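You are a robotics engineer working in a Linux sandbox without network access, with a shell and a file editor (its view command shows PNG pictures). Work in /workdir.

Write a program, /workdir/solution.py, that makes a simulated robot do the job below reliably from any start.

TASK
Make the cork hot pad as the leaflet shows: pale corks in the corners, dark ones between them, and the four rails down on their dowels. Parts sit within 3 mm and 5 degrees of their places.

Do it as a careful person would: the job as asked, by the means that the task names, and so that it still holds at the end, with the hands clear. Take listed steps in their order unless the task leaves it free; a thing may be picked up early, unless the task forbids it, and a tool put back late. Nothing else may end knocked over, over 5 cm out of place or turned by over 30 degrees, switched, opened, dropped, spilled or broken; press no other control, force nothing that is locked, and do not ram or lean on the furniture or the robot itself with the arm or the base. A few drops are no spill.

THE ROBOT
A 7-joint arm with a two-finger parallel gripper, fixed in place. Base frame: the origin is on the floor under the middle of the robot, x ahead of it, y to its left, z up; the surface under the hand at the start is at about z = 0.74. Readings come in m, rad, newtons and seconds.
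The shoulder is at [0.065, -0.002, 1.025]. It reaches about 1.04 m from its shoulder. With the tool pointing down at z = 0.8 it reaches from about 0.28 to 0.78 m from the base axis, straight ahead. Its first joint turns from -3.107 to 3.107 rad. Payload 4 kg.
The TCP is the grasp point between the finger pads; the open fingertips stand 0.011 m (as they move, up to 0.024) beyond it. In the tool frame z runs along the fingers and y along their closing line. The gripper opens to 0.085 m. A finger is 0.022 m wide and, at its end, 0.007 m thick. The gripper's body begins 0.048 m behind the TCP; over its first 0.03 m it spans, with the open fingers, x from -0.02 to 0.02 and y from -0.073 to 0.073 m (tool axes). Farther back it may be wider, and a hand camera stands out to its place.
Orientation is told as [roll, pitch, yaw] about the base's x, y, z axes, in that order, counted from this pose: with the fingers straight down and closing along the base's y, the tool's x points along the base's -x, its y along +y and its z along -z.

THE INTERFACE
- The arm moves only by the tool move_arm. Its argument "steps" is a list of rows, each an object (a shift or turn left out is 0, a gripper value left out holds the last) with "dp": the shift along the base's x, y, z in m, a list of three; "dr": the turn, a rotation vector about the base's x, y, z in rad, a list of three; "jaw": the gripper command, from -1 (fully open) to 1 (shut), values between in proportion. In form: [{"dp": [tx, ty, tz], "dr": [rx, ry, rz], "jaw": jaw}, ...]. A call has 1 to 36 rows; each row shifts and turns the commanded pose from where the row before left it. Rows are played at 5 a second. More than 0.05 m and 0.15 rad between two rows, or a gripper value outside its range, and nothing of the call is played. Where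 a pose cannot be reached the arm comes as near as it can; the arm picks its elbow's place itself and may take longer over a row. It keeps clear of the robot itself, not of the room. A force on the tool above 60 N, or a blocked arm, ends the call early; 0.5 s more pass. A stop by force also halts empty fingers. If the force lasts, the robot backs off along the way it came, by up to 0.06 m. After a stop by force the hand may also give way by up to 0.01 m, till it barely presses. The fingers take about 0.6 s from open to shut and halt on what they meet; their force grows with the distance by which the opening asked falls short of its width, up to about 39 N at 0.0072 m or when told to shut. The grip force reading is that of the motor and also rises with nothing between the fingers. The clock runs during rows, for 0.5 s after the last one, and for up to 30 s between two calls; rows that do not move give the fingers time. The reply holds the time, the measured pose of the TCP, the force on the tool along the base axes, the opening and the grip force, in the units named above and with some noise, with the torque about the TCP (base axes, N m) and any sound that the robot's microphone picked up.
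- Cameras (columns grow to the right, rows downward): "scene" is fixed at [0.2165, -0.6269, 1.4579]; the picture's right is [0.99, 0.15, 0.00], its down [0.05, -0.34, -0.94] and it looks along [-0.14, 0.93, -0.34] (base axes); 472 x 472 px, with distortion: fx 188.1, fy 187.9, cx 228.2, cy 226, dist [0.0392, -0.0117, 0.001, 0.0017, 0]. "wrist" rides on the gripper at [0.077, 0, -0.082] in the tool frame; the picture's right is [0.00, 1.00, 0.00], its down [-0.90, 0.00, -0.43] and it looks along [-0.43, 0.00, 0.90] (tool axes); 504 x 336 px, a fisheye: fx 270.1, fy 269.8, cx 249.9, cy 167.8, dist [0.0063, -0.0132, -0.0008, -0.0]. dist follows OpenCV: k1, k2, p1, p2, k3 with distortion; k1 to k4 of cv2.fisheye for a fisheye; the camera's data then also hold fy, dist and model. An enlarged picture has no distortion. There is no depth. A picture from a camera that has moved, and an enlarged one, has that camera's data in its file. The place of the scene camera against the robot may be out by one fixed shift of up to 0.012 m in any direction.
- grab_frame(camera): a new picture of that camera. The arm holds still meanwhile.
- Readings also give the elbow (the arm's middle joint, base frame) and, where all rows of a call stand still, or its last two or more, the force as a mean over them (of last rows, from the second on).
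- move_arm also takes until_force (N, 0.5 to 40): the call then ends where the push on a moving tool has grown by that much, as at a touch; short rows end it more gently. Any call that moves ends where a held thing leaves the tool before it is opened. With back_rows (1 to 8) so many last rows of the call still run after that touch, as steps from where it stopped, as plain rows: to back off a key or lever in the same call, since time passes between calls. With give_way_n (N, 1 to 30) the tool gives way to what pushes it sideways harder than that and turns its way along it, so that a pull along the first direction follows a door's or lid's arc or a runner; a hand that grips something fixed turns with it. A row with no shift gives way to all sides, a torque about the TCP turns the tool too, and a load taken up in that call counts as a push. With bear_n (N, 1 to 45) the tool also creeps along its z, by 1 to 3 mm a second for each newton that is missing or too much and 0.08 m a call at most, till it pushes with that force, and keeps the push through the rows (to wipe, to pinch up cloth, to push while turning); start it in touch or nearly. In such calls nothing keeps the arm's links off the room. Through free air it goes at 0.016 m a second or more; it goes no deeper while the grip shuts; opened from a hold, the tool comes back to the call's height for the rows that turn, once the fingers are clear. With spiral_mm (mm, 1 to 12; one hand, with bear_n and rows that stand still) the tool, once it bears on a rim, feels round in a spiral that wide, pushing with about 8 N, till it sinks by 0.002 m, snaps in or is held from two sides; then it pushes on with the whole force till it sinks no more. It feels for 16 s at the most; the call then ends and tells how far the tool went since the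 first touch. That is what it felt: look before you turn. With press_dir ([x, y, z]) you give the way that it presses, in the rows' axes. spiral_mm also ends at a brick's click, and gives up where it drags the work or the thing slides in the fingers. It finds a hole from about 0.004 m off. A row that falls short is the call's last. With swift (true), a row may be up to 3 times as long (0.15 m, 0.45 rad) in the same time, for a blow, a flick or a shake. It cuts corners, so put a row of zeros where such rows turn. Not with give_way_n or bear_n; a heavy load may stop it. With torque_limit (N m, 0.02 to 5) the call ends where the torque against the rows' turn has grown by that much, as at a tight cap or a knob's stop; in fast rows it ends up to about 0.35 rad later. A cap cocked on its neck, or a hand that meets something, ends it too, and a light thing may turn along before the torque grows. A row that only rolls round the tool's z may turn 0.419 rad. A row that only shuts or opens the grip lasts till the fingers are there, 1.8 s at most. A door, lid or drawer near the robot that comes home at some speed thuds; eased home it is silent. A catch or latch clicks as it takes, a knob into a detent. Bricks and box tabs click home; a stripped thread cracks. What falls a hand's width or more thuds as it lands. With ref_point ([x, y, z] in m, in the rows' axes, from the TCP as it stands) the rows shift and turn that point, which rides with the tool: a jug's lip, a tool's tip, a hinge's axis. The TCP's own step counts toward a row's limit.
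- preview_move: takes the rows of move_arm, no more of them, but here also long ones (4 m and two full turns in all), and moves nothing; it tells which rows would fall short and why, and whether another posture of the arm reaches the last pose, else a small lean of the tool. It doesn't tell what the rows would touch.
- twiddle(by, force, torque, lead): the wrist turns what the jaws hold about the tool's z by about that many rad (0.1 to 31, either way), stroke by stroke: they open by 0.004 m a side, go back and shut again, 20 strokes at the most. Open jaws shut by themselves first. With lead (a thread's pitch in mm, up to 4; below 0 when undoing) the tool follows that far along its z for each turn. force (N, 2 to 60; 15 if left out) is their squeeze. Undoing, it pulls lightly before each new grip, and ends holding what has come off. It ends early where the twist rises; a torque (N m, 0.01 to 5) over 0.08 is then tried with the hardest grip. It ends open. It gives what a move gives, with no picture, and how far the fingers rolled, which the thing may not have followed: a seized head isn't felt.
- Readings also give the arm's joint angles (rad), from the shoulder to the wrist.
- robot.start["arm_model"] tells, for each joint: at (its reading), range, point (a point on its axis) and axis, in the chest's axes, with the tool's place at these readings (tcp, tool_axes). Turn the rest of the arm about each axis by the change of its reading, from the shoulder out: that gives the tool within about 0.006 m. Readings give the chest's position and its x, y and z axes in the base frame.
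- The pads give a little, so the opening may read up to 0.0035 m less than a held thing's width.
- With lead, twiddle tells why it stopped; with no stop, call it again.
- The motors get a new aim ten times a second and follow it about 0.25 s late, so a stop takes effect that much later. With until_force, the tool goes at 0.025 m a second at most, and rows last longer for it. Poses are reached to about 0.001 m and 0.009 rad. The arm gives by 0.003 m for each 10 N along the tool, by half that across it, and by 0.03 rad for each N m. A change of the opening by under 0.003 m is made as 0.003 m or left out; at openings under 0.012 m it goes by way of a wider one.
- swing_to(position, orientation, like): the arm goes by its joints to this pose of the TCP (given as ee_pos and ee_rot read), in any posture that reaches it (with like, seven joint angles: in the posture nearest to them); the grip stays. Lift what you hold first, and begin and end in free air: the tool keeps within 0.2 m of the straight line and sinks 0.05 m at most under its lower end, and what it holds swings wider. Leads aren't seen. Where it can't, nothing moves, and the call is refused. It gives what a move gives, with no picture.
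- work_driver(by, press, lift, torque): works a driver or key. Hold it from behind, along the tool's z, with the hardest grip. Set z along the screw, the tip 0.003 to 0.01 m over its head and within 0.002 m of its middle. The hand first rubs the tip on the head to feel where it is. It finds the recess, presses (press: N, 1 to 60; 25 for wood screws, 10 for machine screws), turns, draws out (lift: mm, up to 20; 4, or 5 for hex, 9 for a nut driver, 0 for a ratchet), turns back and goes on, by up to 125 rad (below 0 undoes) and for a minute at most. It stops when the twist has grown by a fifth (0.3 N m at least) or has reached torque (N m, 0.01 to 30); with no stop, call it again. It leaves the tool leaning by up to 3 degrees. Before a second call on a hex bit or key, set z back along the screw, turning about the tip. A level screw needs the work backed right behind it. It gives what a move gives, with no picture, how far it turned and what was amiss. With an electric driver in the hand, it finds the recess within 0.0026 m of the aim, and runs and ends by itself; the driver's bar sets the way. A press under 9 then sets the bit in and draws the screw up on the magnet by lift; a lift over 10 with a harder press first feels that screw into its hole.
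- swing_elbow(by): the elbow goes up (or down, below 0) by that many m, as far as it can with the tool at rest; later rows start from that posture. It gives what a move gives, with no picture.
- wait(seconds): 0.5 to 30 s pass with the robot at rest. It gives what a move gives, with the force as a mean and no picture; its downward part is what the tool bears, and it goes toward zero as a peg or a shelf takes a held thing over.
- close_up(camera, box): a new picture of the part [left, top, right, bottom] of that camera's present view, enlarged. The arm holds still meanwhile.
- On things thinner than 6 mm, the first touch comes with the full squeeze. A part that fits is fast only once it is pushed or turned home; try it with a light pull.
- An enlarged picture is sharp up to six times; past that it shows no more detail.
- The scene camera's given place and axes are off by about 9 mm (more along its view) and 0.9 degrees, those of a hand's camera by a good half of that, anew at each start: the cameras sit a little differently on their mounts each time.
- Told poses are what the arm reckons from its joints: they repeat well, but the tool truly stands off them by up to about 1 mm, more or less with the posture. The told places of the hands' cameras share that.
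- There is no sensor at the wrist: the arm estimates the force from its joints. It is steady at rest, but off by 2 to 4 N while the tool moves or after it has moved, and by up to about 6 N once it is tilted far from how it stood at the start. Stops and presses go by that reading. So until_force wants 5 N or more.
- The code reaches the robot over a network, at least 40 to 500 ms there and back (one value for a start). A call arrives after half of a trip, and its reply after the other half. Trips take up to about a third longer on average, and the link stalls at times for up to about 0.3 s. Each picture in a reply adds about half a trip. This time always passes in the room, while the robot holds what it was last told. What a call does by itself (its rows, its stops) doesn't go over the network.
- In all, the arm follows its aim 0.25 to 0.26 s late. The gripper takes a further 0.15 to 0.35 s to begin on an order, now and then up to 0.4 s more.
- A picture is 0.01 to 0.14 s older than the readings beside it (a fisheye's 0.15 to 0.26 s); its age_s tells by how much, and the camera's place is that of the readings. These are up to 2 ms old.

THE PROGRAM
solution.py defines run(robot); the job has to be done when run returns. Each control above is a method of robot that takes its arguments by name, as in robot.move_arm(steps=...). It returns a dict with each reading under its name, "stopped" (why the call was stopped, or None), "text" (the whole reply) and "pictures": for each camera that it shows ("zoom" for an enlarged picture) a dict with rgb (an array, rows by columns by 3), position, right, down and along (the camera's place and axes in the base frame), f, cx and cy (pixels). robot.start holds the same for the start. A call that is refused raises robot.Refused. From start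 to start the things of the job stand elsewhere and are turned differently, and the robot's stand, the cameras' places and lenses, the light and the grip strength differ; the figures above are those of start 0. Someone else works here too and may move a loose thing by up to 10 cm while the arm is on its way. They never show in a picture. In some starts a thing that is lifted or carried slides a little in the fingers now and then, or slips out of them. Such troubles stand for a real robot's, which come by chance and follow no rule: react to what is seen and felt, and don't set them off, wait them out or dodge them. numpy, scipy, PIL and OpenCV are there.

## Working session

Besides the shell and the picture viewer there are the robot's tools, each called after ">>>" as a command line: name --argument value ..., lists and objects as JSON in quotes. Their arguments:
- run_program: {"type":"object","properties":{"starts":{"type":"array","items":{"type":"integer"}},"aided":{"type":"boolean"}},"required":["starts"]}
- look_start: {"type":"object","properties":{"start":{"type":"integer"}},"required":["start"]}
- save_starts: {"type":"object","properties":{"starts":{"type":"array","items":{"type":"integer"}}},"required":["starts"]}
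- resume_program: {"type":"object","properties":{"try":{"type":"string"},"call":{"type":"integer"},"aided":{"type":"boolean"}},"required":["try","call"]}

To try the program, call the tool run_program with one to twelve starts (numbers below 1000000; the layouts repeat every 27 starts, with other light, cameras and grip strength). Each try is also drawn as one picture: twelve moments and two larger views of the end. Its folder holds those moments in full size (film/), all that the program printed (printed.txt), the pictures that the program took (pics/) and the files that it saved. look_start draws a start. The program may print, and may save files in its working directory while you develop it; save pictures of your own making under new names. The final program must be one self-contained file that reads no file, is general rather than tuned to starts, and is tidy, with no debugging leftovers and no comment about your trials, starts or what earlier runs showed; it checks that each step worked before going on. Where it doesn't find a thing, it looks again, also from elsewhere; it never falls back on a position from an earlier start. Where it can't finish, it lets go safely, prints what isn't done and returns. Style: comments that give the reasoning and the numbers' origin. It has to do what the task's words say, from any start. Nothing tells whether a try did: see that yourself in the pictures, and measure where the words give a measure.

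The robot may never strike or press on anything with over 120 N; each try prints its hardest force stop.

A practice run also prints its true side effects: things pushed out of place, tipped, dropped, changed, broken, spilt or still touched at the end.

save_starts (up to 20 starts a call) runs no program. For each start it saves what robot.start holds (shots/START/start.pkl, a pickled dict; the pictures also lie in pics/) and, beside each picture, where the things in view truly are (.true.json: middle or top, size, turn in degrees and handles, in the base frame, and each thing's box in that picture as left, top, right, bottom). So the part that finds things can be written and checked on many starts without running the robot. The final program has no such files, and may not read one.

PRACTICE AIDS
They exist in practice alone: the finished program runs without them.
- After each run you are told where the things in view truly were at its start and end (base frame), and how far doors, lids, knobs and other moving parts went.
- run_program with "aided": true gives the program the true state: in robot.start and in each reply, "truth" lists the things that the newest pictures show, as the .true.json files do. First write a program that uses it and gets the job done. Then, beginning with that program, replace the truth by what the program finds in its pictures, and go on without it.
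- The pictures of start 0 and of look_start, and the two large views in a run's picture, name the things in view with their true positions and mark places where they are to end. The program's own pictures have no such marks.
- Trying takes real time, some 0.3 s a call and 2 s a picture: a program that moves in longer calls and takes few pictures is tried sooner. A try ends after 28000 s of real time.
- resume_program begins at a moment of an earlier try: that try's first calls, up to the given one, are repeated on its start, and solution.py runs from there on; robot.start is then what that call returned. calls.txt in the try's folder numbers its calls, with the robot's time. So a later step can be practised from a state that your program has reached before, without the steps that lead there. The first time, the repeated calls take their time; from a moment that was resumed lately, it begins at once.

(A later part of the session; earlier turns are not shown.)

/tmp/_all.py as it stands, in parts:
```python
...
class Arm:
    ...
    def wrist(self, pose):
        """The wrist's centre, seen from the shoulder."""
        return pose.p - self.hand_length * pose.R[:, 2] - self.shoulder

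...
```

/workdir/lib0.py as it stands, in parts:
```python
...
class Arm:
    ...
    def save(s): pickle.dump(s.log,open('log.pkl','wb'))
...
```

>>> resume_program --try "025_start109" --call 184

```text
start 109: the program ran to its end; ended at 476 s after 94 calls; force stops 0; side effects: none; picture: runs/027_start109/film.png
truly, at the start (base frame, m): hot pad base middle [0.448, 0.522, 0.754], turned -48.0 degrees; frame rail middle [0.328, 0.41, 0.748], turned -48.0 degrees; frame rail middle [0.356, 0.313, 0.748], turned -46.0 degrees; frame rail middle [0.188, 0.738, 0.748], turned 18.0 degrees; frame rail middle [0.723, 0.297, 0.748], turned 39.0 degrees; pale wine cork middle [0.623, 0.459, 0.751], turned 133.0 degrees; pale wine cork middle [0.276, 0.581, 0.751], turned -67.0 degrees; pale wine cork middle [0.403, 0.754, 0.751], turned -47.0 degrees; pale wine cork middle [0.474, 0.22, 0.751], turned -86.0 degrees; pale wine cork middle [0.211, 0.618, 0.751], turned -58.0 degrees; pale wine cork middle [0.193, 0.496, 0.751], turned -46.0 degrees; pale wine cork middle [0.364, 0.702, 0.751], turned -53.0 degrees; pale wine cork middle [0.506, 0.339, 0.751], turned -58.0 degrees; dark wine cork middle [0.681, 0.405, 0.751], turned -21.0 degrees; dark wine cork middle [0.245, 0.529, 0.751], turned -35.0 degrees; dark wine cork middle [0.118, 0.572, 0.751], turned -85.0 degrees
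truly, at the end (base frame, m): hot pad base middle [0.448, 0.522, 0.754], turned -48.0 degrees; frame rail middle [0.328, 0.41, 0.748], turned -48.0 degrees; frame rail middle [0.356, 0.313, 0.748], turned -46.0 degrees; frame rail middle [0.164, 0.653, 0.748], turned 18.0 degrees; frame rail middle [0.684, 0.24, 0.748], turned 39.0 degrees; pale wine cork middle [0.435, 0.439, 0.761], turned -48.0 degrees; pale wine cork middle [0.511, 0.509, 0.761], turned -48.0 degrees; pale wine cork middle [0.385, 0.533, 0.761], turned -48.0 degrees; pale wine cork middle [0.454, 0.456, 0.761], turned -48.0 degrees; pale wine cork middle [0.365, 0.517, 0.761], turned -48.0 degrees; dark wine cork middle [0.627, 0.35, 0.751], turned -21.0 degrees; dark wine cork middle [0.245, 0.529, 0.751], turned -35.0 degrees; dark wine cork middle [0.118, 0.572, 0.751], turned -85.0 degrees; dark wine cork middle [0.575, 0.238, 0.751], turned 116.0 degrees; dark wine cork middle [0.55, 0.318, 0.751], turned 180.0 degrees; dark wine cork middle [0.449, 0.286, 0.751], turned -68.0 degrees
```

```bash
cd /workdir && grep -vE " track | side " runs/027_start109/log.txt | cut -c1-150 | tail -60; wc -l src/*.py
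```

```text
11 t312.0 gripped pale [-231.2, 166.7, 10.5] w 45.0 lean 0.67 play 16.0 open 44.9 F [ 2.34  4.   -0.22] err [-0.0, -0.2, 0.1]
14 t317.3 hover True [448.8, 521.0, 739.9] -47.99
16 t319.9 down [52.0, -65.0, 20.5] tip 21.9 lean 0.0 err [0.2, 0.1, -0.1] F [0.4 1.3 1.5] open 44.9
21 t329.8 stop move_arm stopped in row 9: the force on the tool changed by as much as was asked; the commanded pose now lies on the row's line, as far
21 t329.8 touched 0.7 8.0 F [1.2 1.  2.2]
32 t350.8 gripped dark [242.8, 93.8, 10.5] w 45.0 lean 1.0 play 16.0 open 44.9 F [1.7  5.17 1.5 ] err [-0.2, 0.2, 0.0]
36 t359.0 laid [0.4, 0.2, 0.4] (False, array([0.4, 1.1, 2.1]))
38 t362.3 shifted dark [242.8, 93.8, 10.5] w 45.0 lean 1.0 play 16.0 open 60.7 F [ 1.2  0.4 -0.5] err [-48.3, -38.3, 54.5]
43 t371.2 gripped dark [172.8, 34.5, 10.5] w 45.0 lean 1.0 play 4.5 open 44.9 F [4.01 3.75 1.25] err [0.2, -0.5, 0.5]
46 t378.0 laid [-0.1, 0.1, 1.4] (False, array([ 0.2, -0.2,  2.5]))
48 t381.3 shifted dark [172.8, 34.5, 10.5] w 45.0 lean 1.0 play 4.5 open 49.9 F [0.7 1.  0. ] err [-40.2, -80.1, 55.6]
53 t394.6 gripped dark [-197.6, -19.3, 10.5] w 21.0 lean 1.0 play 16.0 open 21.1 F [0.78 4.16 0.1 ] err [0.8, -0.0, 0.0]
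56 t400.7 laid [1.4, 0.4, 0.2] (False, array([1.3, 4.5, 0.3]))
58 t404.2 shifted dark [-197.6, -19.3, 10.5] w 21.0 lean 1.0 play 16.0 open 37.2 F [ 0.1  4.6 -0.9] err [-39.0, -32.1, 48.4]
63 t414.1 gripped dark [170.3, -24.1, 10.5] w 21.0 lean 1.0 play 16.0 open 21.1 F [-0.69  1.34  2.85] err [1.5, -0.0, 0.9]
67 t422.4 laid [1.0, -0.4, 0.9] (False, array([-0.6,  2.5,  0.5]))
69 t425.9 shifted dark [170.3, -24.1, 10.5] w 21.0 lean 1.0 play 16.0 open 37.2 F [-0.6  1.8 -1.1] err [-53.0, -167.7, 48.5]
75 t438.8 gripped rail [351.4, 52.4, 8.0] w 18.0 lean 0.9 play 16.0 open 18.0 F [2.22 3.98 0.77] err [1.0, -0.7, 1.4]
79 t446.3 laid [1.0, -0.7, 1.3] (False, array([1.1, 3.6, 0.7]))
81 t449.8 shifted rail [351.4, 52.4, 8.0] w 18.0 lean 0.9 play 16.0 open 34.1 F [ 2.7  3.7 -0.2] err [-50.6, -65.3, 48.7]
87 t463.4 gripped rail [-334.7, -46.3, 8.0] w 18.0 lean 0.11 play 16.0 open 18.0 F [1.84 1.73 0.43] err [0.9, -0.9, 0.4]
90 t469.7 laid [1.3, -0.2, 0.3] (False, array([1.7, 2.2, 0.5]))
92 t473.6 shifted rail [-334.7, -46.3, 8.0] w 18.0 lean 0.11 play 16.0 open 34.1 F [ 2.5  1.9 -0.1] err [-23.9, -87.7, 54.8]
  141 src/a_head.py
  122 src/b_arm.py
  204 src/c_view.py
  205 src/d_fit.py
  190 src/e_parts.py
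  255 src/f_bench.py
  165 src/g_plan.py
  403 src/h_job.py
 1685 total
```

```bash
cd /workdir && cat build.sh && ./build.sh dbg.py && wc solution.py && python3 -c "import ast;ast.parse(open('solution.py').read())" && ls runs | tail -20
```

```text
#!/bin/bash
cd /workdir
python3 - "$@" <<'Q'
import glob,sys,re
s='\n\n'.join(open(f).read() for f in sorted(glob.glob('src/[a-y]_*.py')))
if len(sys.argv)==1: s=re.sub(r'(?m)^ *DEBUG\(.*\n','',s)
for f in sys.argv[1:]: s+=open(f).read()
open('solution.py','w').write(s)
Q
python3 -c "import solution"
 1748 10465 87253 solution.py
020_start64
020_start89
021_start64
022_start64
023_start64
024_start16
024_start25
024_start61
024_start89
025_start108
025_start109
025_start110
025_start113
025_start115
025_start117
025_start118
025_start119
025_start120
026_start109
027_start109
```

>>> run_program --starts '[111,112,114,121,122,123,125,126]'

```text
start 111: the program ran to its end; ended at 950 s after 548 calls; force stops 0; side effects: none; picture: runs/028_start111/film.png
truly, at the start (base frame, m): hot pad base middle [0.431, 0.426, 0.754], turned -43.0 degrees; frame rail middle [0.302, 0.344, 0.748], turned -46.0 degrees; frame rail middle [0.333, 0.23, 0.748], turned -50.0 degrees; frame rail middle [0.217, 0.679, 0.748], turned -122.0 degrees; frame rail middle [0.712, 0.201, 0.748], turned 51.0 degrees; pale wine cork middle [0.58, 0.289, 0.751], turned -136.0 degrees; pale wine cork middle [0.272, 0.494, 0.751], turned -42.0 degrees; pale wine cork middle [0.318, 0.668, 0.751], turned -36.0 degrees; pale wine cork middle [0.51, 0.174, 0.751], turned 112.0 degrees; pale wine cork middle [0.221, 0.546, 0.751], turned -43.0 degrees; pale wine cork middle [0.205, 0.38, 0.751], turned -46.0 degrees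; pale wine cork middle [0.391, 0.613, 0.751], turned -75.0 degrees; pale wine cork middle [0.491, 0.275, 0.751], turned -43.0 degrees; dark wine cork middle [0.631, 0.221, 0.751], turned -61.0 degrees; dark wine cork middle [0.299, 0.536, 0.751], turned -29.0 degrees; dark wine cork middle [0.198, 0.509, 0.751], turned -38.0 degrees
truly, at the end (base frame, m): hot pad base middle [0.431, 0.425, 0.754], turned -43.0 degrees; frame rail middle [0.378, 0.354, 0.758], turned -43.0 degrees; frame rail middle [0.36, 0.478, 0.758], turned -133.0 degrees; frame rail middle [0.485, 0.496, 0.758], turned -43.0 degrees; frame rail middle [0.502, 0.372, 0.758], turned 47.0 degrees; pale wine cork middle [0.495, 0.417, 0.761], turned 137.0 degrees; pale wine cork middle [0.42, 0.487, 0.761], turned -43.0 degrees; pale wine cork middle [0.425, 0.341, 0.761], turned -43.0 degrees; pale wine cork middle [0.443, 0.36, 0.761], turned 137.0 degrees; pale wine cork middle [0.349, 0.412, 0.761], turned -43.0 degrees; pale wine cork middle [0.367, 0.431, 0.761], turned -43.0 degrees; pale wine cork middle [0.437, 0.506, 0.761], turned -43.0 degrees; pale wine cork middle [0.514, 0.437, 0.761], turned -43.0 degrees; dark wine cork middle [0.478, 0.381, 0.761], turned -133.0 degrees; dark wine cork middle [0.402, 0.452, 0.761], turned 47.0 degrees; dark wine cork middle [0.384, 0.469, 0.761], turned 47.0 degrees
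The hot pad is assembled.

start 112: the program ran to its end; ended at 926 s after 545 calls; force stops 0; side effects: none; picture: runs/028_start112/film.png
truly, at the start (base frame, m): hot pad base middle [0.47, 0.377, 0.754], turned -40.0 degrees; frame rail middle [0.327, 0.272, 0.748], turned -57.0 degrees; frame rail middle [0.274, 0.216, 0.748], turned -56.0 degrees; frame rail middle [0.229, 0.673, 0.748], turned 18.0 degrees; frame rail middle [0.608, 0.031, 0.748], turned 24.0 degrees; pale wine cork middle [0.66, 0.304, 0.751], turned -74.0 degrees; pale wine cork middle [0.279, 0.424, 0.751], turned -53.0 degrees; pale wine cork middle [0.305, 0.604, 0.751], turned -40.0 degrees; pale wine cork middle [0.628, 0.18, 0.751], turned -83.0 degrees; pale wine cork middle [0.202, 0.493, 0.751], turned 139.0 degrees; pale wine cork middle [0.214, 0.381, 0.751], turned 78.0 degrees; pale wine cork middle [0.386, 0.575, 0.751], turned -30.0 degrees; pale wine cork middle [0.518, 0.219, 0.751], turned -55.0 degrees; dark wine cork middle [0.721, 0.232, 0.751], turned 7.0 degrees; dark wine cork middle [0.356, 0.505, 0.751], turned -16.0 degrees; dark wine cork middle [0.149, 0.461, 0.751], turned -74.0 degrees
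truly, at the end (base frame, m): hot pad base middle [0.47, 0.377, 0.754], turned -40.0 degrees; frame rail middle [0.42, 0.303, 0.758], turned -40.0 degrees; frame rail middle [0.396, 0.427, 0.758], turned -130.0 degrees; frame rail middle [0.52, 0.451, 0.758], turned -40.0 degrees; frame rail middle [0.544, 0.327, 0.758], turned 50.0 degrees; pale wine cork middle [0.552, 0.393, 0.761], turned -40.0 degrees; pale wine cork middle [0.455, 0.439, 0.761], turned -40.0 degrees; pale wine cork middle [0.469, 0.293, 0.761], turned -40.0 degrees; pale wine cork middle [0.534, 0.373, 0.761], turned -40.0 degrees; pale wine cork middle [0.485, 0.313, 0.761], turned 140.0 degrees; pale wine cork middle [0.388, 0.36, 0.761], turned 140.0 degrees; pale wine cork middle [0.471, 0.46, 0.761], turned -40.0 degrees; pale wine cork middle [0.405, 0.38, 0.761], turned -40.0 degrees; dark wine cork middle [0.52, 0.336, 0.761], turned 50.0 degrees; dark wine cork middle [0.441, 0.402, 0.761], turned 50.0 degrees; dark wine cork middle [0.5, 0.353, 0.761], turned -130.0 degrees
The hot pad is assembled.

start 114: the program ran to its end; ended at 974 s after 567 calls; force stops 0; side effects: none; picture: runs/028_start114/film.png
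truly, at the start (base frame, m): hot pad base middle [0.567, 0.453, 0.754], turned -43.0 degrees; frame rail middle [0.504, 0.306, 0.748], turned -40.0 degrees; frame rail middle [0.387, 0.327, 0.748], turned -58.0 degrees; frame rail middle [0.31, 0.688, 0.748], turned 32.0 degrees; frame rail middle [0.741, 0.156, 0.748], turned 35.0 degrees; pale wine cork middle [0.755, 0.265, 0.751], turned -87.0 degrees; pale wine cork middle [0.401, 0.521, 0.751], turned -46.0 degrees; pale wine cork middle [0.449, 0.633, 0.751], turned -51.0 degrees; pale wine cork middle [0.579, 0.13, 0.751], turned -30.0 degrees; pale wine cork middle [0.36, 0.578, 0.751], turned -64.0 degrees; pale wine cork middle [0.397, 0.413, 0.751], turned 111.0 degrees; pale wine cork middle [0.534, 0.625, 0.751], turned -40.0 degrees; pale wine cork middle [0.632, 0.313, 0.751], turned -53.0 degrees; dark wine cork middle [0.756, 0.418, 0.751], turned -47.0 degrees; dark wine cork middle [0.375, 0.489, 0.751], turned -45.0 degrees; dark wine cork middle [0.3, 0.436, 0.751], turned -29.0 degrees
truly, at the end (base frame, m): hot pad base middle [0.528, 0.412, 0.754], turned -43.0 degrees; frame rail middle [0.475, 0.341, 0.758], turned -43.0 degrees; frame rail middle [0.582, 0.483, 0.758], turned -43.0 degrees; frame rail middle [0.599, 0.358, 0.758], turned 47.0 degrees; frame rail middle [0.458, 0.466, 0.758], turned 47.0 degrees; pale wine cork middle [0.593, 0.405, 0.761], turned -43.0 degrees; pale wine cork middle [0.517, 0.476, 0.761], turned -43.0 degrees; pale wine cork middle [0.54, 0.348, 0.761], turned -43.0 degrees; pale wine cork middle [0.611, 0.424, 0.761], turned -43.0 degrees; pale wine cork middle [0.464, 0.42, 0.761], turned -44.0 degrees; pale wine cork middle [0.536, 0.494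, 0.761], turned 137.0 degrees; pale wine cork middle [0.522, 0.329, 0.761], turned -43.0 degrees; pale wine cork middle [0.447, 0.401, 0.761], turned -43.0 degrees; dark wine cork middle [0.556, 0.386, 0.761], turned -133.0 degrees; dark wine cork middle [0.481, 0.456, 0.761], turned -133.0 degrees; dark wine cork middle [0.484, 0.384, 0.761], turned 47.0 degrees
The hot pad is assembled.

start 121: the program ran to its end; ended at 847 s after 562 calls; force stops 0; side effects: none; picture: runs/028_start121/film.png
truly, at the start (base frame, m): hot pad base middle [0.526, 0.364, 0.754], turned -50.0 degrees; frame rail middle [0.436, 0.25, 0.748], turned -41.0 degrees; frame rail middle [0.393, 0.194, 0.748], turned -32.0 degrees; frame rail middle [0.287, 0.622, 0.748], turned 42.0 degrees; frame rail middle [0.775, 0.136, 0.748], turned 66.0 degrees; pale wine cork middle [0.684, 0.175, 0.751], turned -61.0 degrees; pale wine cork middle [0.37, 0.429, 0.751], turned -46.0 degrees; pale wine cork middle [0.488, 0.581, 0.751], turned 0.0 degrees; pale wine cork middle [0.629, 0.085, 0.751], turned -52.0 degrees; pale wine cork middle [0.277, 0.487, 0.751], turned -52.0 degrees; pale wine cork middle [0.295, 0.357, 0.751], turned -29.0 degrees; pale wine cork middle [0.403, 0.553, 0.751], turned -53.0 degrees; pale wine cork middle [0.589, 0.214, 0.751], turned -47.0 degrees; dark wine cork middle [0.738, 0.251, 0.751], turned -69.0 degrees; dark wine cork middle [0.399, 0.463, 0.751], turned -55.0 degrees; dark wine cork middle [0.221, 0.429, 0.751], turned -38.0 degrees
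truly, at the end (base frame, m): hot pad base middle [0.526, 0.364, 0.754], turned -50.0 degrees; frame rail middle [0.464, 0.3, 0.758], turned -50.0 degrees; frame rail middle [0.588, 0.428, 0.758], turned -50.0 degrees; frame rail middle [0.462, 0.426, 0.758], turned 40.0 degrees; frame rail middle [0.59, 0.302, 0.758], turned 40.0 degrees; pale wine cork middle [0.608, 0.366, 0.761], turned -50.0 degrees; pale wine cork middle [0.541, 0.447, 0.761], turned -50.0 degrees; pale wine cork middle [0.509, 0.283, 0.761], turned -50.0 degrees; pale wine cork middle [0.528, 0.299, 0.761], turned -50.0 degrees; pale wine cork middle [0.442, 0.363, 0.761], turned -49.0 degrees; pale wine cork middle [0.589, 0.35, 0.761], turned -50.0 degrees; pale wine cork middle [0.521, 0.43, 0.761], turned -50.0 degrees; pale wine cork middle [0.462, 0.38, 0.761], turned -51.0 degrees; dark wine cork middle [0.574, 0.387, 0.761], turned -140.0 degrees; dark wine cork middle [0.501, 0.395, 0.761], turned -140.0 degrees; dark wine cork middle [0.55, 0.335, 0.761], turned 40.0 degrees
The hot pad is assembled.

start 122: the program ran to its end; ended at 889 s after 568 calls; force stops 0; side effects: none; picture: runs/028_start122/film.png
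truly, at the start (base frame, m): hot pad base middle [0.534, 0.345, 0.754], turned -48.0 degrees; frame rail middle [0.43, 0.23, 0.748], turned -49.0 degrees; frame rail middle [0.397, 0.165, 0.748], turned -40.0 degrees; frame rail middle [0.315, 0.599, 0.748], turned 19.0 degrees; frame rail middle [0.72, 0.061, 0.748], turned 49.0 degrees; pale wine cork middle [0.716, 0.146, 0.751], turned -60.0 degrees; pale wine cork middle [0.362, 0.39, 0.751], turned -41.0 degrees; pale wine cork middle [0.465, 0.557, 0.751], turned -49.0 degrees; pale wine cork middle [0.548, 0.067, 0.751], turned 108.0 degrees; pale wine cork middle [0.306, 0.46, 0.751], turned -105.0 degrees; pale wine cork middle [0.294, 0.316, 0.751], turned -21.0 degrees; pale wine cork middle [0.448, 0.479, 0.751], turned -48.0 degrees; pale wine cork middle [0.594, 0.192, 0.751], turned -33.0 degrees; dark wine cork middle [0.733, 0.192, 0.751], turned -43.0 degrees; dark wine cork middle [0.41, 0.444, 0.751], turned -38.0 degrees; dark wine cork middle [0.242, 0.366, 0.751], turned -61.0 degrees
truly, at the end (base frame, m): hot pad base middle [0.534, 0.345, 0.754], turned -47.0 degrees; frame rail middle [0.475, 0.279, 0.758], turned -47.0 degrees; frame rail middle [0.469, 0.404, 0.758], turned 43.0 degrees; frame rail middle [0.594, 0.412, 0.758], turned -47.0 degrees; frame rail middle [0.601, 0.287, 0.758], turned 43.0 degrees; pale wine cork middle [0.617, 0.35, 0.761], turned -47.0 degrees; pale wine cork middle [0.528, 0.41, 0.761], turned -48.0 degrees; pale wine cork middle [0.521, 0.263, 0.761], turned -47.0 degrees; pale wine cork middle [0.598, 0.334, 0.761], turned 133.0 degrees; pale wine cork middle [0.541, 0.28, 0.761], turned -47.0 degrees; pale wine cork middle [0.471, 0.358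, 0.761], turned -47.0 degrees; pale wine cork middle [0.546, 0.427, 0.761], turned -47.0 degrees; pale wine cork middle [0.452, 0.339, 0.761], turned -47.0 degrees; dark wine cork middle [0.581, 0.372, 0.761], turned 43.0 degrees; dark wine cork middle [0.509, 0.374, 0.761], turned 43.0 degrees; dark wine cork middle [0.487, 0.321, 0.761], turned -137.0 degrees
The hot pad is assembled.

start 123: the program ran to its end; ended at 977 s after 605 calls; force stops 0; side effects: none; picture: runs/028_start123/film.png
truly, at the start (base frame, m): hot pad base middle [0.571, 0.388, 0.754], turned -41.0 degrees; frame rail middle [0.474, 0.269, 0.748], turned -45.0 degrees; frame rail middle [0.481, 0.186, 0.748], turned -39.0 degrees; frame rail middle [0.272, 0.51, 0.748], turned 56.0 degrees; frame rail middle [0.888, 0.166, 0.748], turned 23.0 degrees; pale wine cork middle [0.789, 0.316, 0.751], turned -61.0 degrees; pale wine cork middle [0.377, 0.297, 0.751], turned -66.0 degrees; pale wine cork middle [0.446, 0.617, 0.751], turned 40.0 degrees; pale wine cork middle [0.691, 0.061, 0.751], turned -68.0 degrees; pale wine cork middle [0.4, 0.464, 0.751], turned -60.0 degrees; pale wine cork middle [0.379, 0.409, 0.751], turned -33.0 degrees; pale wine cork middle [0.472, 0.531, 0.751], turned -37.0 degrees; pale wine cork middle [0.668, 0.209, 0.751], turned -49.0 degrees; dark wine cork middle [0.75, 0.188, 0.751], turned -56.0 degrees; dark wine cork middle [0.453, 0.48, 0.751], turned -40.0 degrees; dark wine cork middle [0.304, 0.427, 0.751], turned -147.0 degrees
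truly, at the end (base frame, m): hot pad base middle [0.561, 0.375, 0.754], turned -41.0 degrees; frame rail middle [0.51, 0.303, 0.758], turned -41.0 degrees; frame rail middle [0.489, 0.426, 0.758], turned 49.0 degrees; frame rail middle [0.613, 0.448, 0.758], turned 139.0 degrees; frame rail middle [0.634, 0.324, 0.758], turned 49.0 degrees; pale wine cork middle [0.575, 0.311, 0.761], turned -40.0 degrees; pale wine cork middle [0.48, 0.361, 0.761], turned -42.0 degrees; pale wine cork middle [0.559, 0.292, 0.761], turned -41.0 degrees; pale wine cork middle [0.625, 0.371, 0.761], turned -41.0 degrees; pale wine cork middle [0.548, 0.438, 0.761], turned -41.0 degrees; pale wine cork middle [0.498, 0.38, 0.761], turned -42.0 degrees; pale wine cork middle [0.566, 0.456, 0.761], turned -42.0 degrees; pale wine cork middle [0.642, 0.39, 0.761], turned -41.0 degrees; dark wine cork middle [0.585, 0.422, 0.761], turned -132.0 degrees; dark wine cork middle [0.533, 0.4, 0.761], turned -131.0 degrees; dark wine cork middle [0.591, 0.351, 0.761], turned -131.0 degrees
The hot pad is assembled.

start 125: the program ran to its end; ended at 884 s after 585 calls; force stops 0; side effects: none; picture: runs/028_start125/film.png
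truly, at the start (base frame, m): hot pad base middle [0.472, 0.472, 0.754], turned -45.0 degrees; frame rail middle [0.362, 0.355, 0.748], turned -46.0 degrees; frame rail middle [0.327, 0.279, 0.748], turned -42.0 degrees; frame rail middle [0.188, 0.689, 0.748], turned 64.0 degrees; frame rail middle [0.65, 0.152, 0.748], turned 35.0 degrees; pale wine cork middle [0.734, 0.39, 0.751], turned -59.0 degrees; pale wine cork middle [0.292, 0.547, 0.751], turned 114.0 degrees; pale wine cork middle [0.372, 0.704, 0.751], turned -61.0 degrees; pale wine cork middle [0.456, 0.168, 0.751], turned -35.0 degrees; pale wine cork middle [0.209, 0.452, 0.751], turned -47.0 degrees; pale wine cork middle [0.247, 0.383, 0.751], turned -42.0 degrees; pale wine cork middle [0.392, 0.619, 0.751], turned -41.0 degrees; pale wine cork middle [0.543, 0.315, 0.751], turned -64.0 degrees; dark wine cork middle [0.679, 0.346, 0.751], turned -66.0 degrees; dark wine cork middle [0.424, 0.652, 0.751], turned -47.0 degrees; dark wine cork middle [0.275, 0.481, 0.751], turned -78.0 degrees
truly, at the end (base frame, m): hot pad base middle [0.469, 0.469, 0.754], turned -44.0 degrees; frame rail middle [0.414, 0.4, 0.758], turned -45.0 degrees; frame rail middle [0.525, 0.539, 0.758], turned -44.0 degrees; frame rail middle [0.539, 0.414, 0.758], turned 45.0 degrees; frame rail middle [0.4, 0.525, 0.758], turned 46.0 degrees; pale wine cork middle [0.479, 0.405, 0.761], turned -44.0 degrees; pale wine cork middle [0.459, 0.533, 0.761], turned 136.0 degrees; pale wine cork middle [0.461, 0.386, 0.761], turned -44.0 degrees; pale wine cork middle [0.534, 0.461, 0.761], turned -44.0 degrees; pale wine cork middle [0.387, 0.46, 0.761], turned -45.0 degrees; pale wine cork middle [0.405, 0.478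, 0.761], turned -44.0 degrees; pale wine cork middle [0.477, 0.551, 0.761], turned -45.0 degrees; pale wine cork middle [0.551, 0.48, 0.761], turned -44.0 degrees; dark wine cork middle [0.514, 0.496, 0.761], turned -134.0 degrees; dark wine cork middle [0.495, 0.515, 0.761], turned -134.0 degrees; dark wine cork middle [0.423, 0.514, 0.761], turned -135.0 degrees
The hot pad is assembled.

start 126: the program ran to its end; ended at 868 s after 562 calls; force stops 0; side effects: none; picture: runs/028_start126/film.png
truly, at the start (base frame, m): hot pad base middle [0.463, 0.438, 0.754], turned -40.0 degrees; frame rail middle [0.34, 0.362, 0.748], turned -45.0 degrees; frame rail middle [0.281, 0.295, 0.748], turned -62.0 degrees; frame rail middle [0.2, 0.675, 0.748], turned 37.0 degrees; frame rail middle [0.709, 0.194, 0.748], turned 75.0 degrees; pale wine cork middle [0.627, 0.246, 0.751], turned -123.0 degrees; pale wine cork middle [0.291, 0.497, 0.751], turned -27.0 degrees; pale wine cork middle [0.336, 0.7, 0.751], turned -144.0 degrees; pale wine cork middle [0.541, 0.154, 0.751], turned -71.0 degrees; pale wine cork middle [0.201, 0.581, 0.751], turned -40.0 degrees; pale wine cork middle [0.238, 0.456, 0.751], turned -32.0 degrees; pale wine cork middle [0.376, 0.63, 0.751], turned -22.0 degrees; pale wine cork middle [0.392, 0.218, 0.751], turned -60.0 degrees; dark wine cork middle [0.716, 0.339, 0.751], turned -81.0 degrees; dark wine cork middle [0.3, 0.559, 0.751], turned -60.0 degrees; dark wine cork middle [0.154, 0.477, 0.751], turned -170.0 degrees
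truly, at the end (base frame, m): hot pad base middle [0.462, 0.438, 0.754], turned -40.0 degrees; frame rail middle [0.413, 0.364, 0.758], turned -40.0 degrees; frame rail middle [0.389, 0.488, 0.758], turned -130.0 degrees; frame rail middle [0.512, 0.512, 0.758], turned -40.0 degrees; frame rail middle [0.536, 0.388, 0.758], turned 50.0 degrees; pale wine cork middle [0.544, 0.455, 0.761], turned -40.0 degrees; pale wine cork middle [0.447, 0.5, 0.761], turned -40.0 degrees; pale wine cork middle [0.46, 0.355, 0.761], turned 140.0 degrees; pale wine cork middle [0.526, 0.434, 0.761], turned -40.0 degrees; pale wine cork middle [0.477, 0.376, 0.761], turned -40.0 degrees; pale wine cork middle [0.397, 0.441, 0.761], turned -40.0 degrees; pale wine cork middle [0.464, 0.521, 0.761], turned -40.0 degrees; pale wine cork middle [0.381, 0.422, 0.761], turned -40.0 degrees; dark wine cork middle [0.511, 0.397, 0.761], turned -130.0 degrees; dark wine cork middle [0.433, 0.463, 0.761], turned -131.0 degrees; dark wine cork middle [0.492, 0.412, 0.761], turned -130.0 degrees
The hot pad is assembled.
```

```bash
cd /workdir && ls runs/028_start111 runs/028_start111/film && for s in 111 112 114 121 122 123 125 126; do echo == $s; cat runs/028_start$s/printed.txt | cut -c1-200 | tail -5; done; cat ij.py
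```

```text
runs/028_start111:
calls.txt
film
film.png
log.pkl
log.txt
pics
printed.txt
solution.py

runs/028_start111/film:
00_0s.png
01_41s.png
02_87s.png
03_126s.png
04_176s.png
05_247s.png
06_308s.png
07_426s.png
08_587s.png
09_726s.png
10_849s.png
11_950s.png
== 111
The hot pad is assembled.
== 112
The hot pad is assembled.
== 114
The hot pad is assembled.
== 121
The hot pad is assembled.
== 122
The hot pad is assembled.
== 123
The hot pad is assembled.
== 125
The hot pad is assembled.
== 126
The hot pad is assembled.
# compact story of a run: one line per event of interest
import sys,glob,re
for d in sorted(glob.glob(f'runs/{sys.argv[1]}*')):
    lo=int(sys.argv[2]) if len(sys.argv)>2 else 0; hi=int(sys.argv[3]) if len(sys.argv)>3 else 10**6
    out=[]; prev=''
    for l in open(d+'/log.txt'):
        w=l.split()
        if len(w)<3 or not w[0].isdigit(): out.append('\n'+l.rstrip()[:150]); continue
        if not lo<=int(w[0])<=hi: continue
        n,tag=w[0],w[2]; r=re.sub(r'\.\d(?=[,\]])','',' '.join(w[3:])).replace(', ',',')
        if tag=='INJECT': out.append(f'\n{n} INJ {w[3]}')
        elif tag=='lost' and prev!='INJECT': out.append(f'\n{n} SLIP')
        elif tag=='change': out.append(f'{n}:chg {r[5:]}')
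        elif tag=='misfit' and float(w[3])<25: out.append(f'mf{w[3]}')
        elif tag=='take': out.append(f'{n}:FAIL '+' '.join(re.search(r'(pale|dark|rail) (\[.*?\]) w (\S+).*play (\S+) open (\S+).*err \[.*,(.*)\]',r).groups()))
        elif tag=='shifted': out.append('shifted')
        elif tag=='touched' and abs(float(w[3]))>1.2: out.append(f'{n}:T{w[3]}')
        elif tag=='slid' and float(w[3])>.5: out.append(f'{n}:slid{w[3]}')
        elif tag=='hover' and w[3]=='False': out.append(f'{n}:unsure')
        elif tag=='stop' and 'changed by as much' not in l: out.append(f'\n{n} STOP {r[:90]}')
        elif tag in('sound','drawn'): out.append(f'{n}:{tag}')
        if tag!='track': prev=tag
    print('==',d,' | '.join(out).replace(' | \n','\n'))
```

View /workdir/runs/028_start121/film.png

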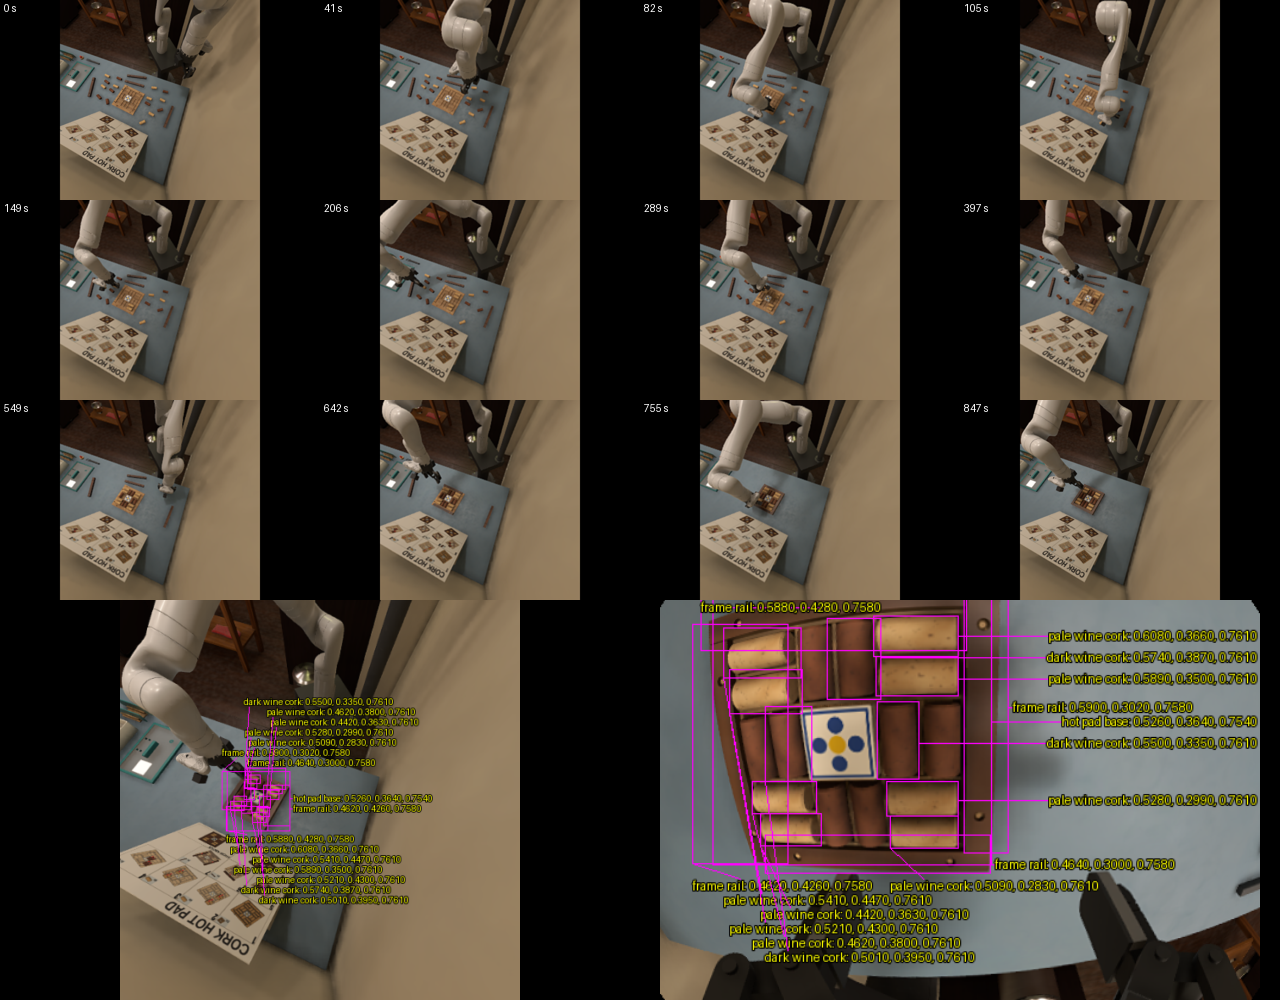

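```bash
cd /workdir && python3 ij.py 028 | sed -E 's/ \| [0-9]+:chg (-|0\.[0-3])[^|]*//g' | cut -c1-700; cat > endv.py <<'Q'
# tile the last wrist pictures that the program took in each run of a prefix
import sys,glob
from PIL import Image,ImageDraw
ds=sorted(glob.glob(f'runs/{sys.argv[1]}*'))
ims=[]
for d in ds:
    f=sorted(glob.glob(d+'/pics/*wrist.png'))[-1]
    im=Image.open(f).convert('RGB'); ImageDraw.Draw(im).text((4,4),d[5:]+' '+f.split('/')[-1],fill=(255,255,0)); ims.append(im)
c=3; r=(len(ims)+c-1)//c
W,H=ims[0].size
m=Image.new('RGB',(W*c,H*r))
for i,im in enumerate(ims): m.paste(im,(i%c*W,i//c*H))
m.save('v/m.png'); print(m.size)
Q
python3 endv.py 028
```

```text
== runs/028_start111 
== runs/028_start112 
== runs/028_start114 394:drawn | shifted
== runs/028_start121 89:FAIL pale [-142,-181,10] 45.0 16.0 61.2 -0 | shifted
== runs/028_start122 
== runs/028_start123 422:drawn | 433:drawn | shifted
== runs/028_start125 42:T-1.6 | 413:drawn | shifted
== runs/028_start126 
190 STOP move_arm stopped in row 10: the held thing left the tool; the commanded pose is now the me
191 SLIP | 196:chg 0.99 [-165,83,10] 43 0
(1512, 1008)
```

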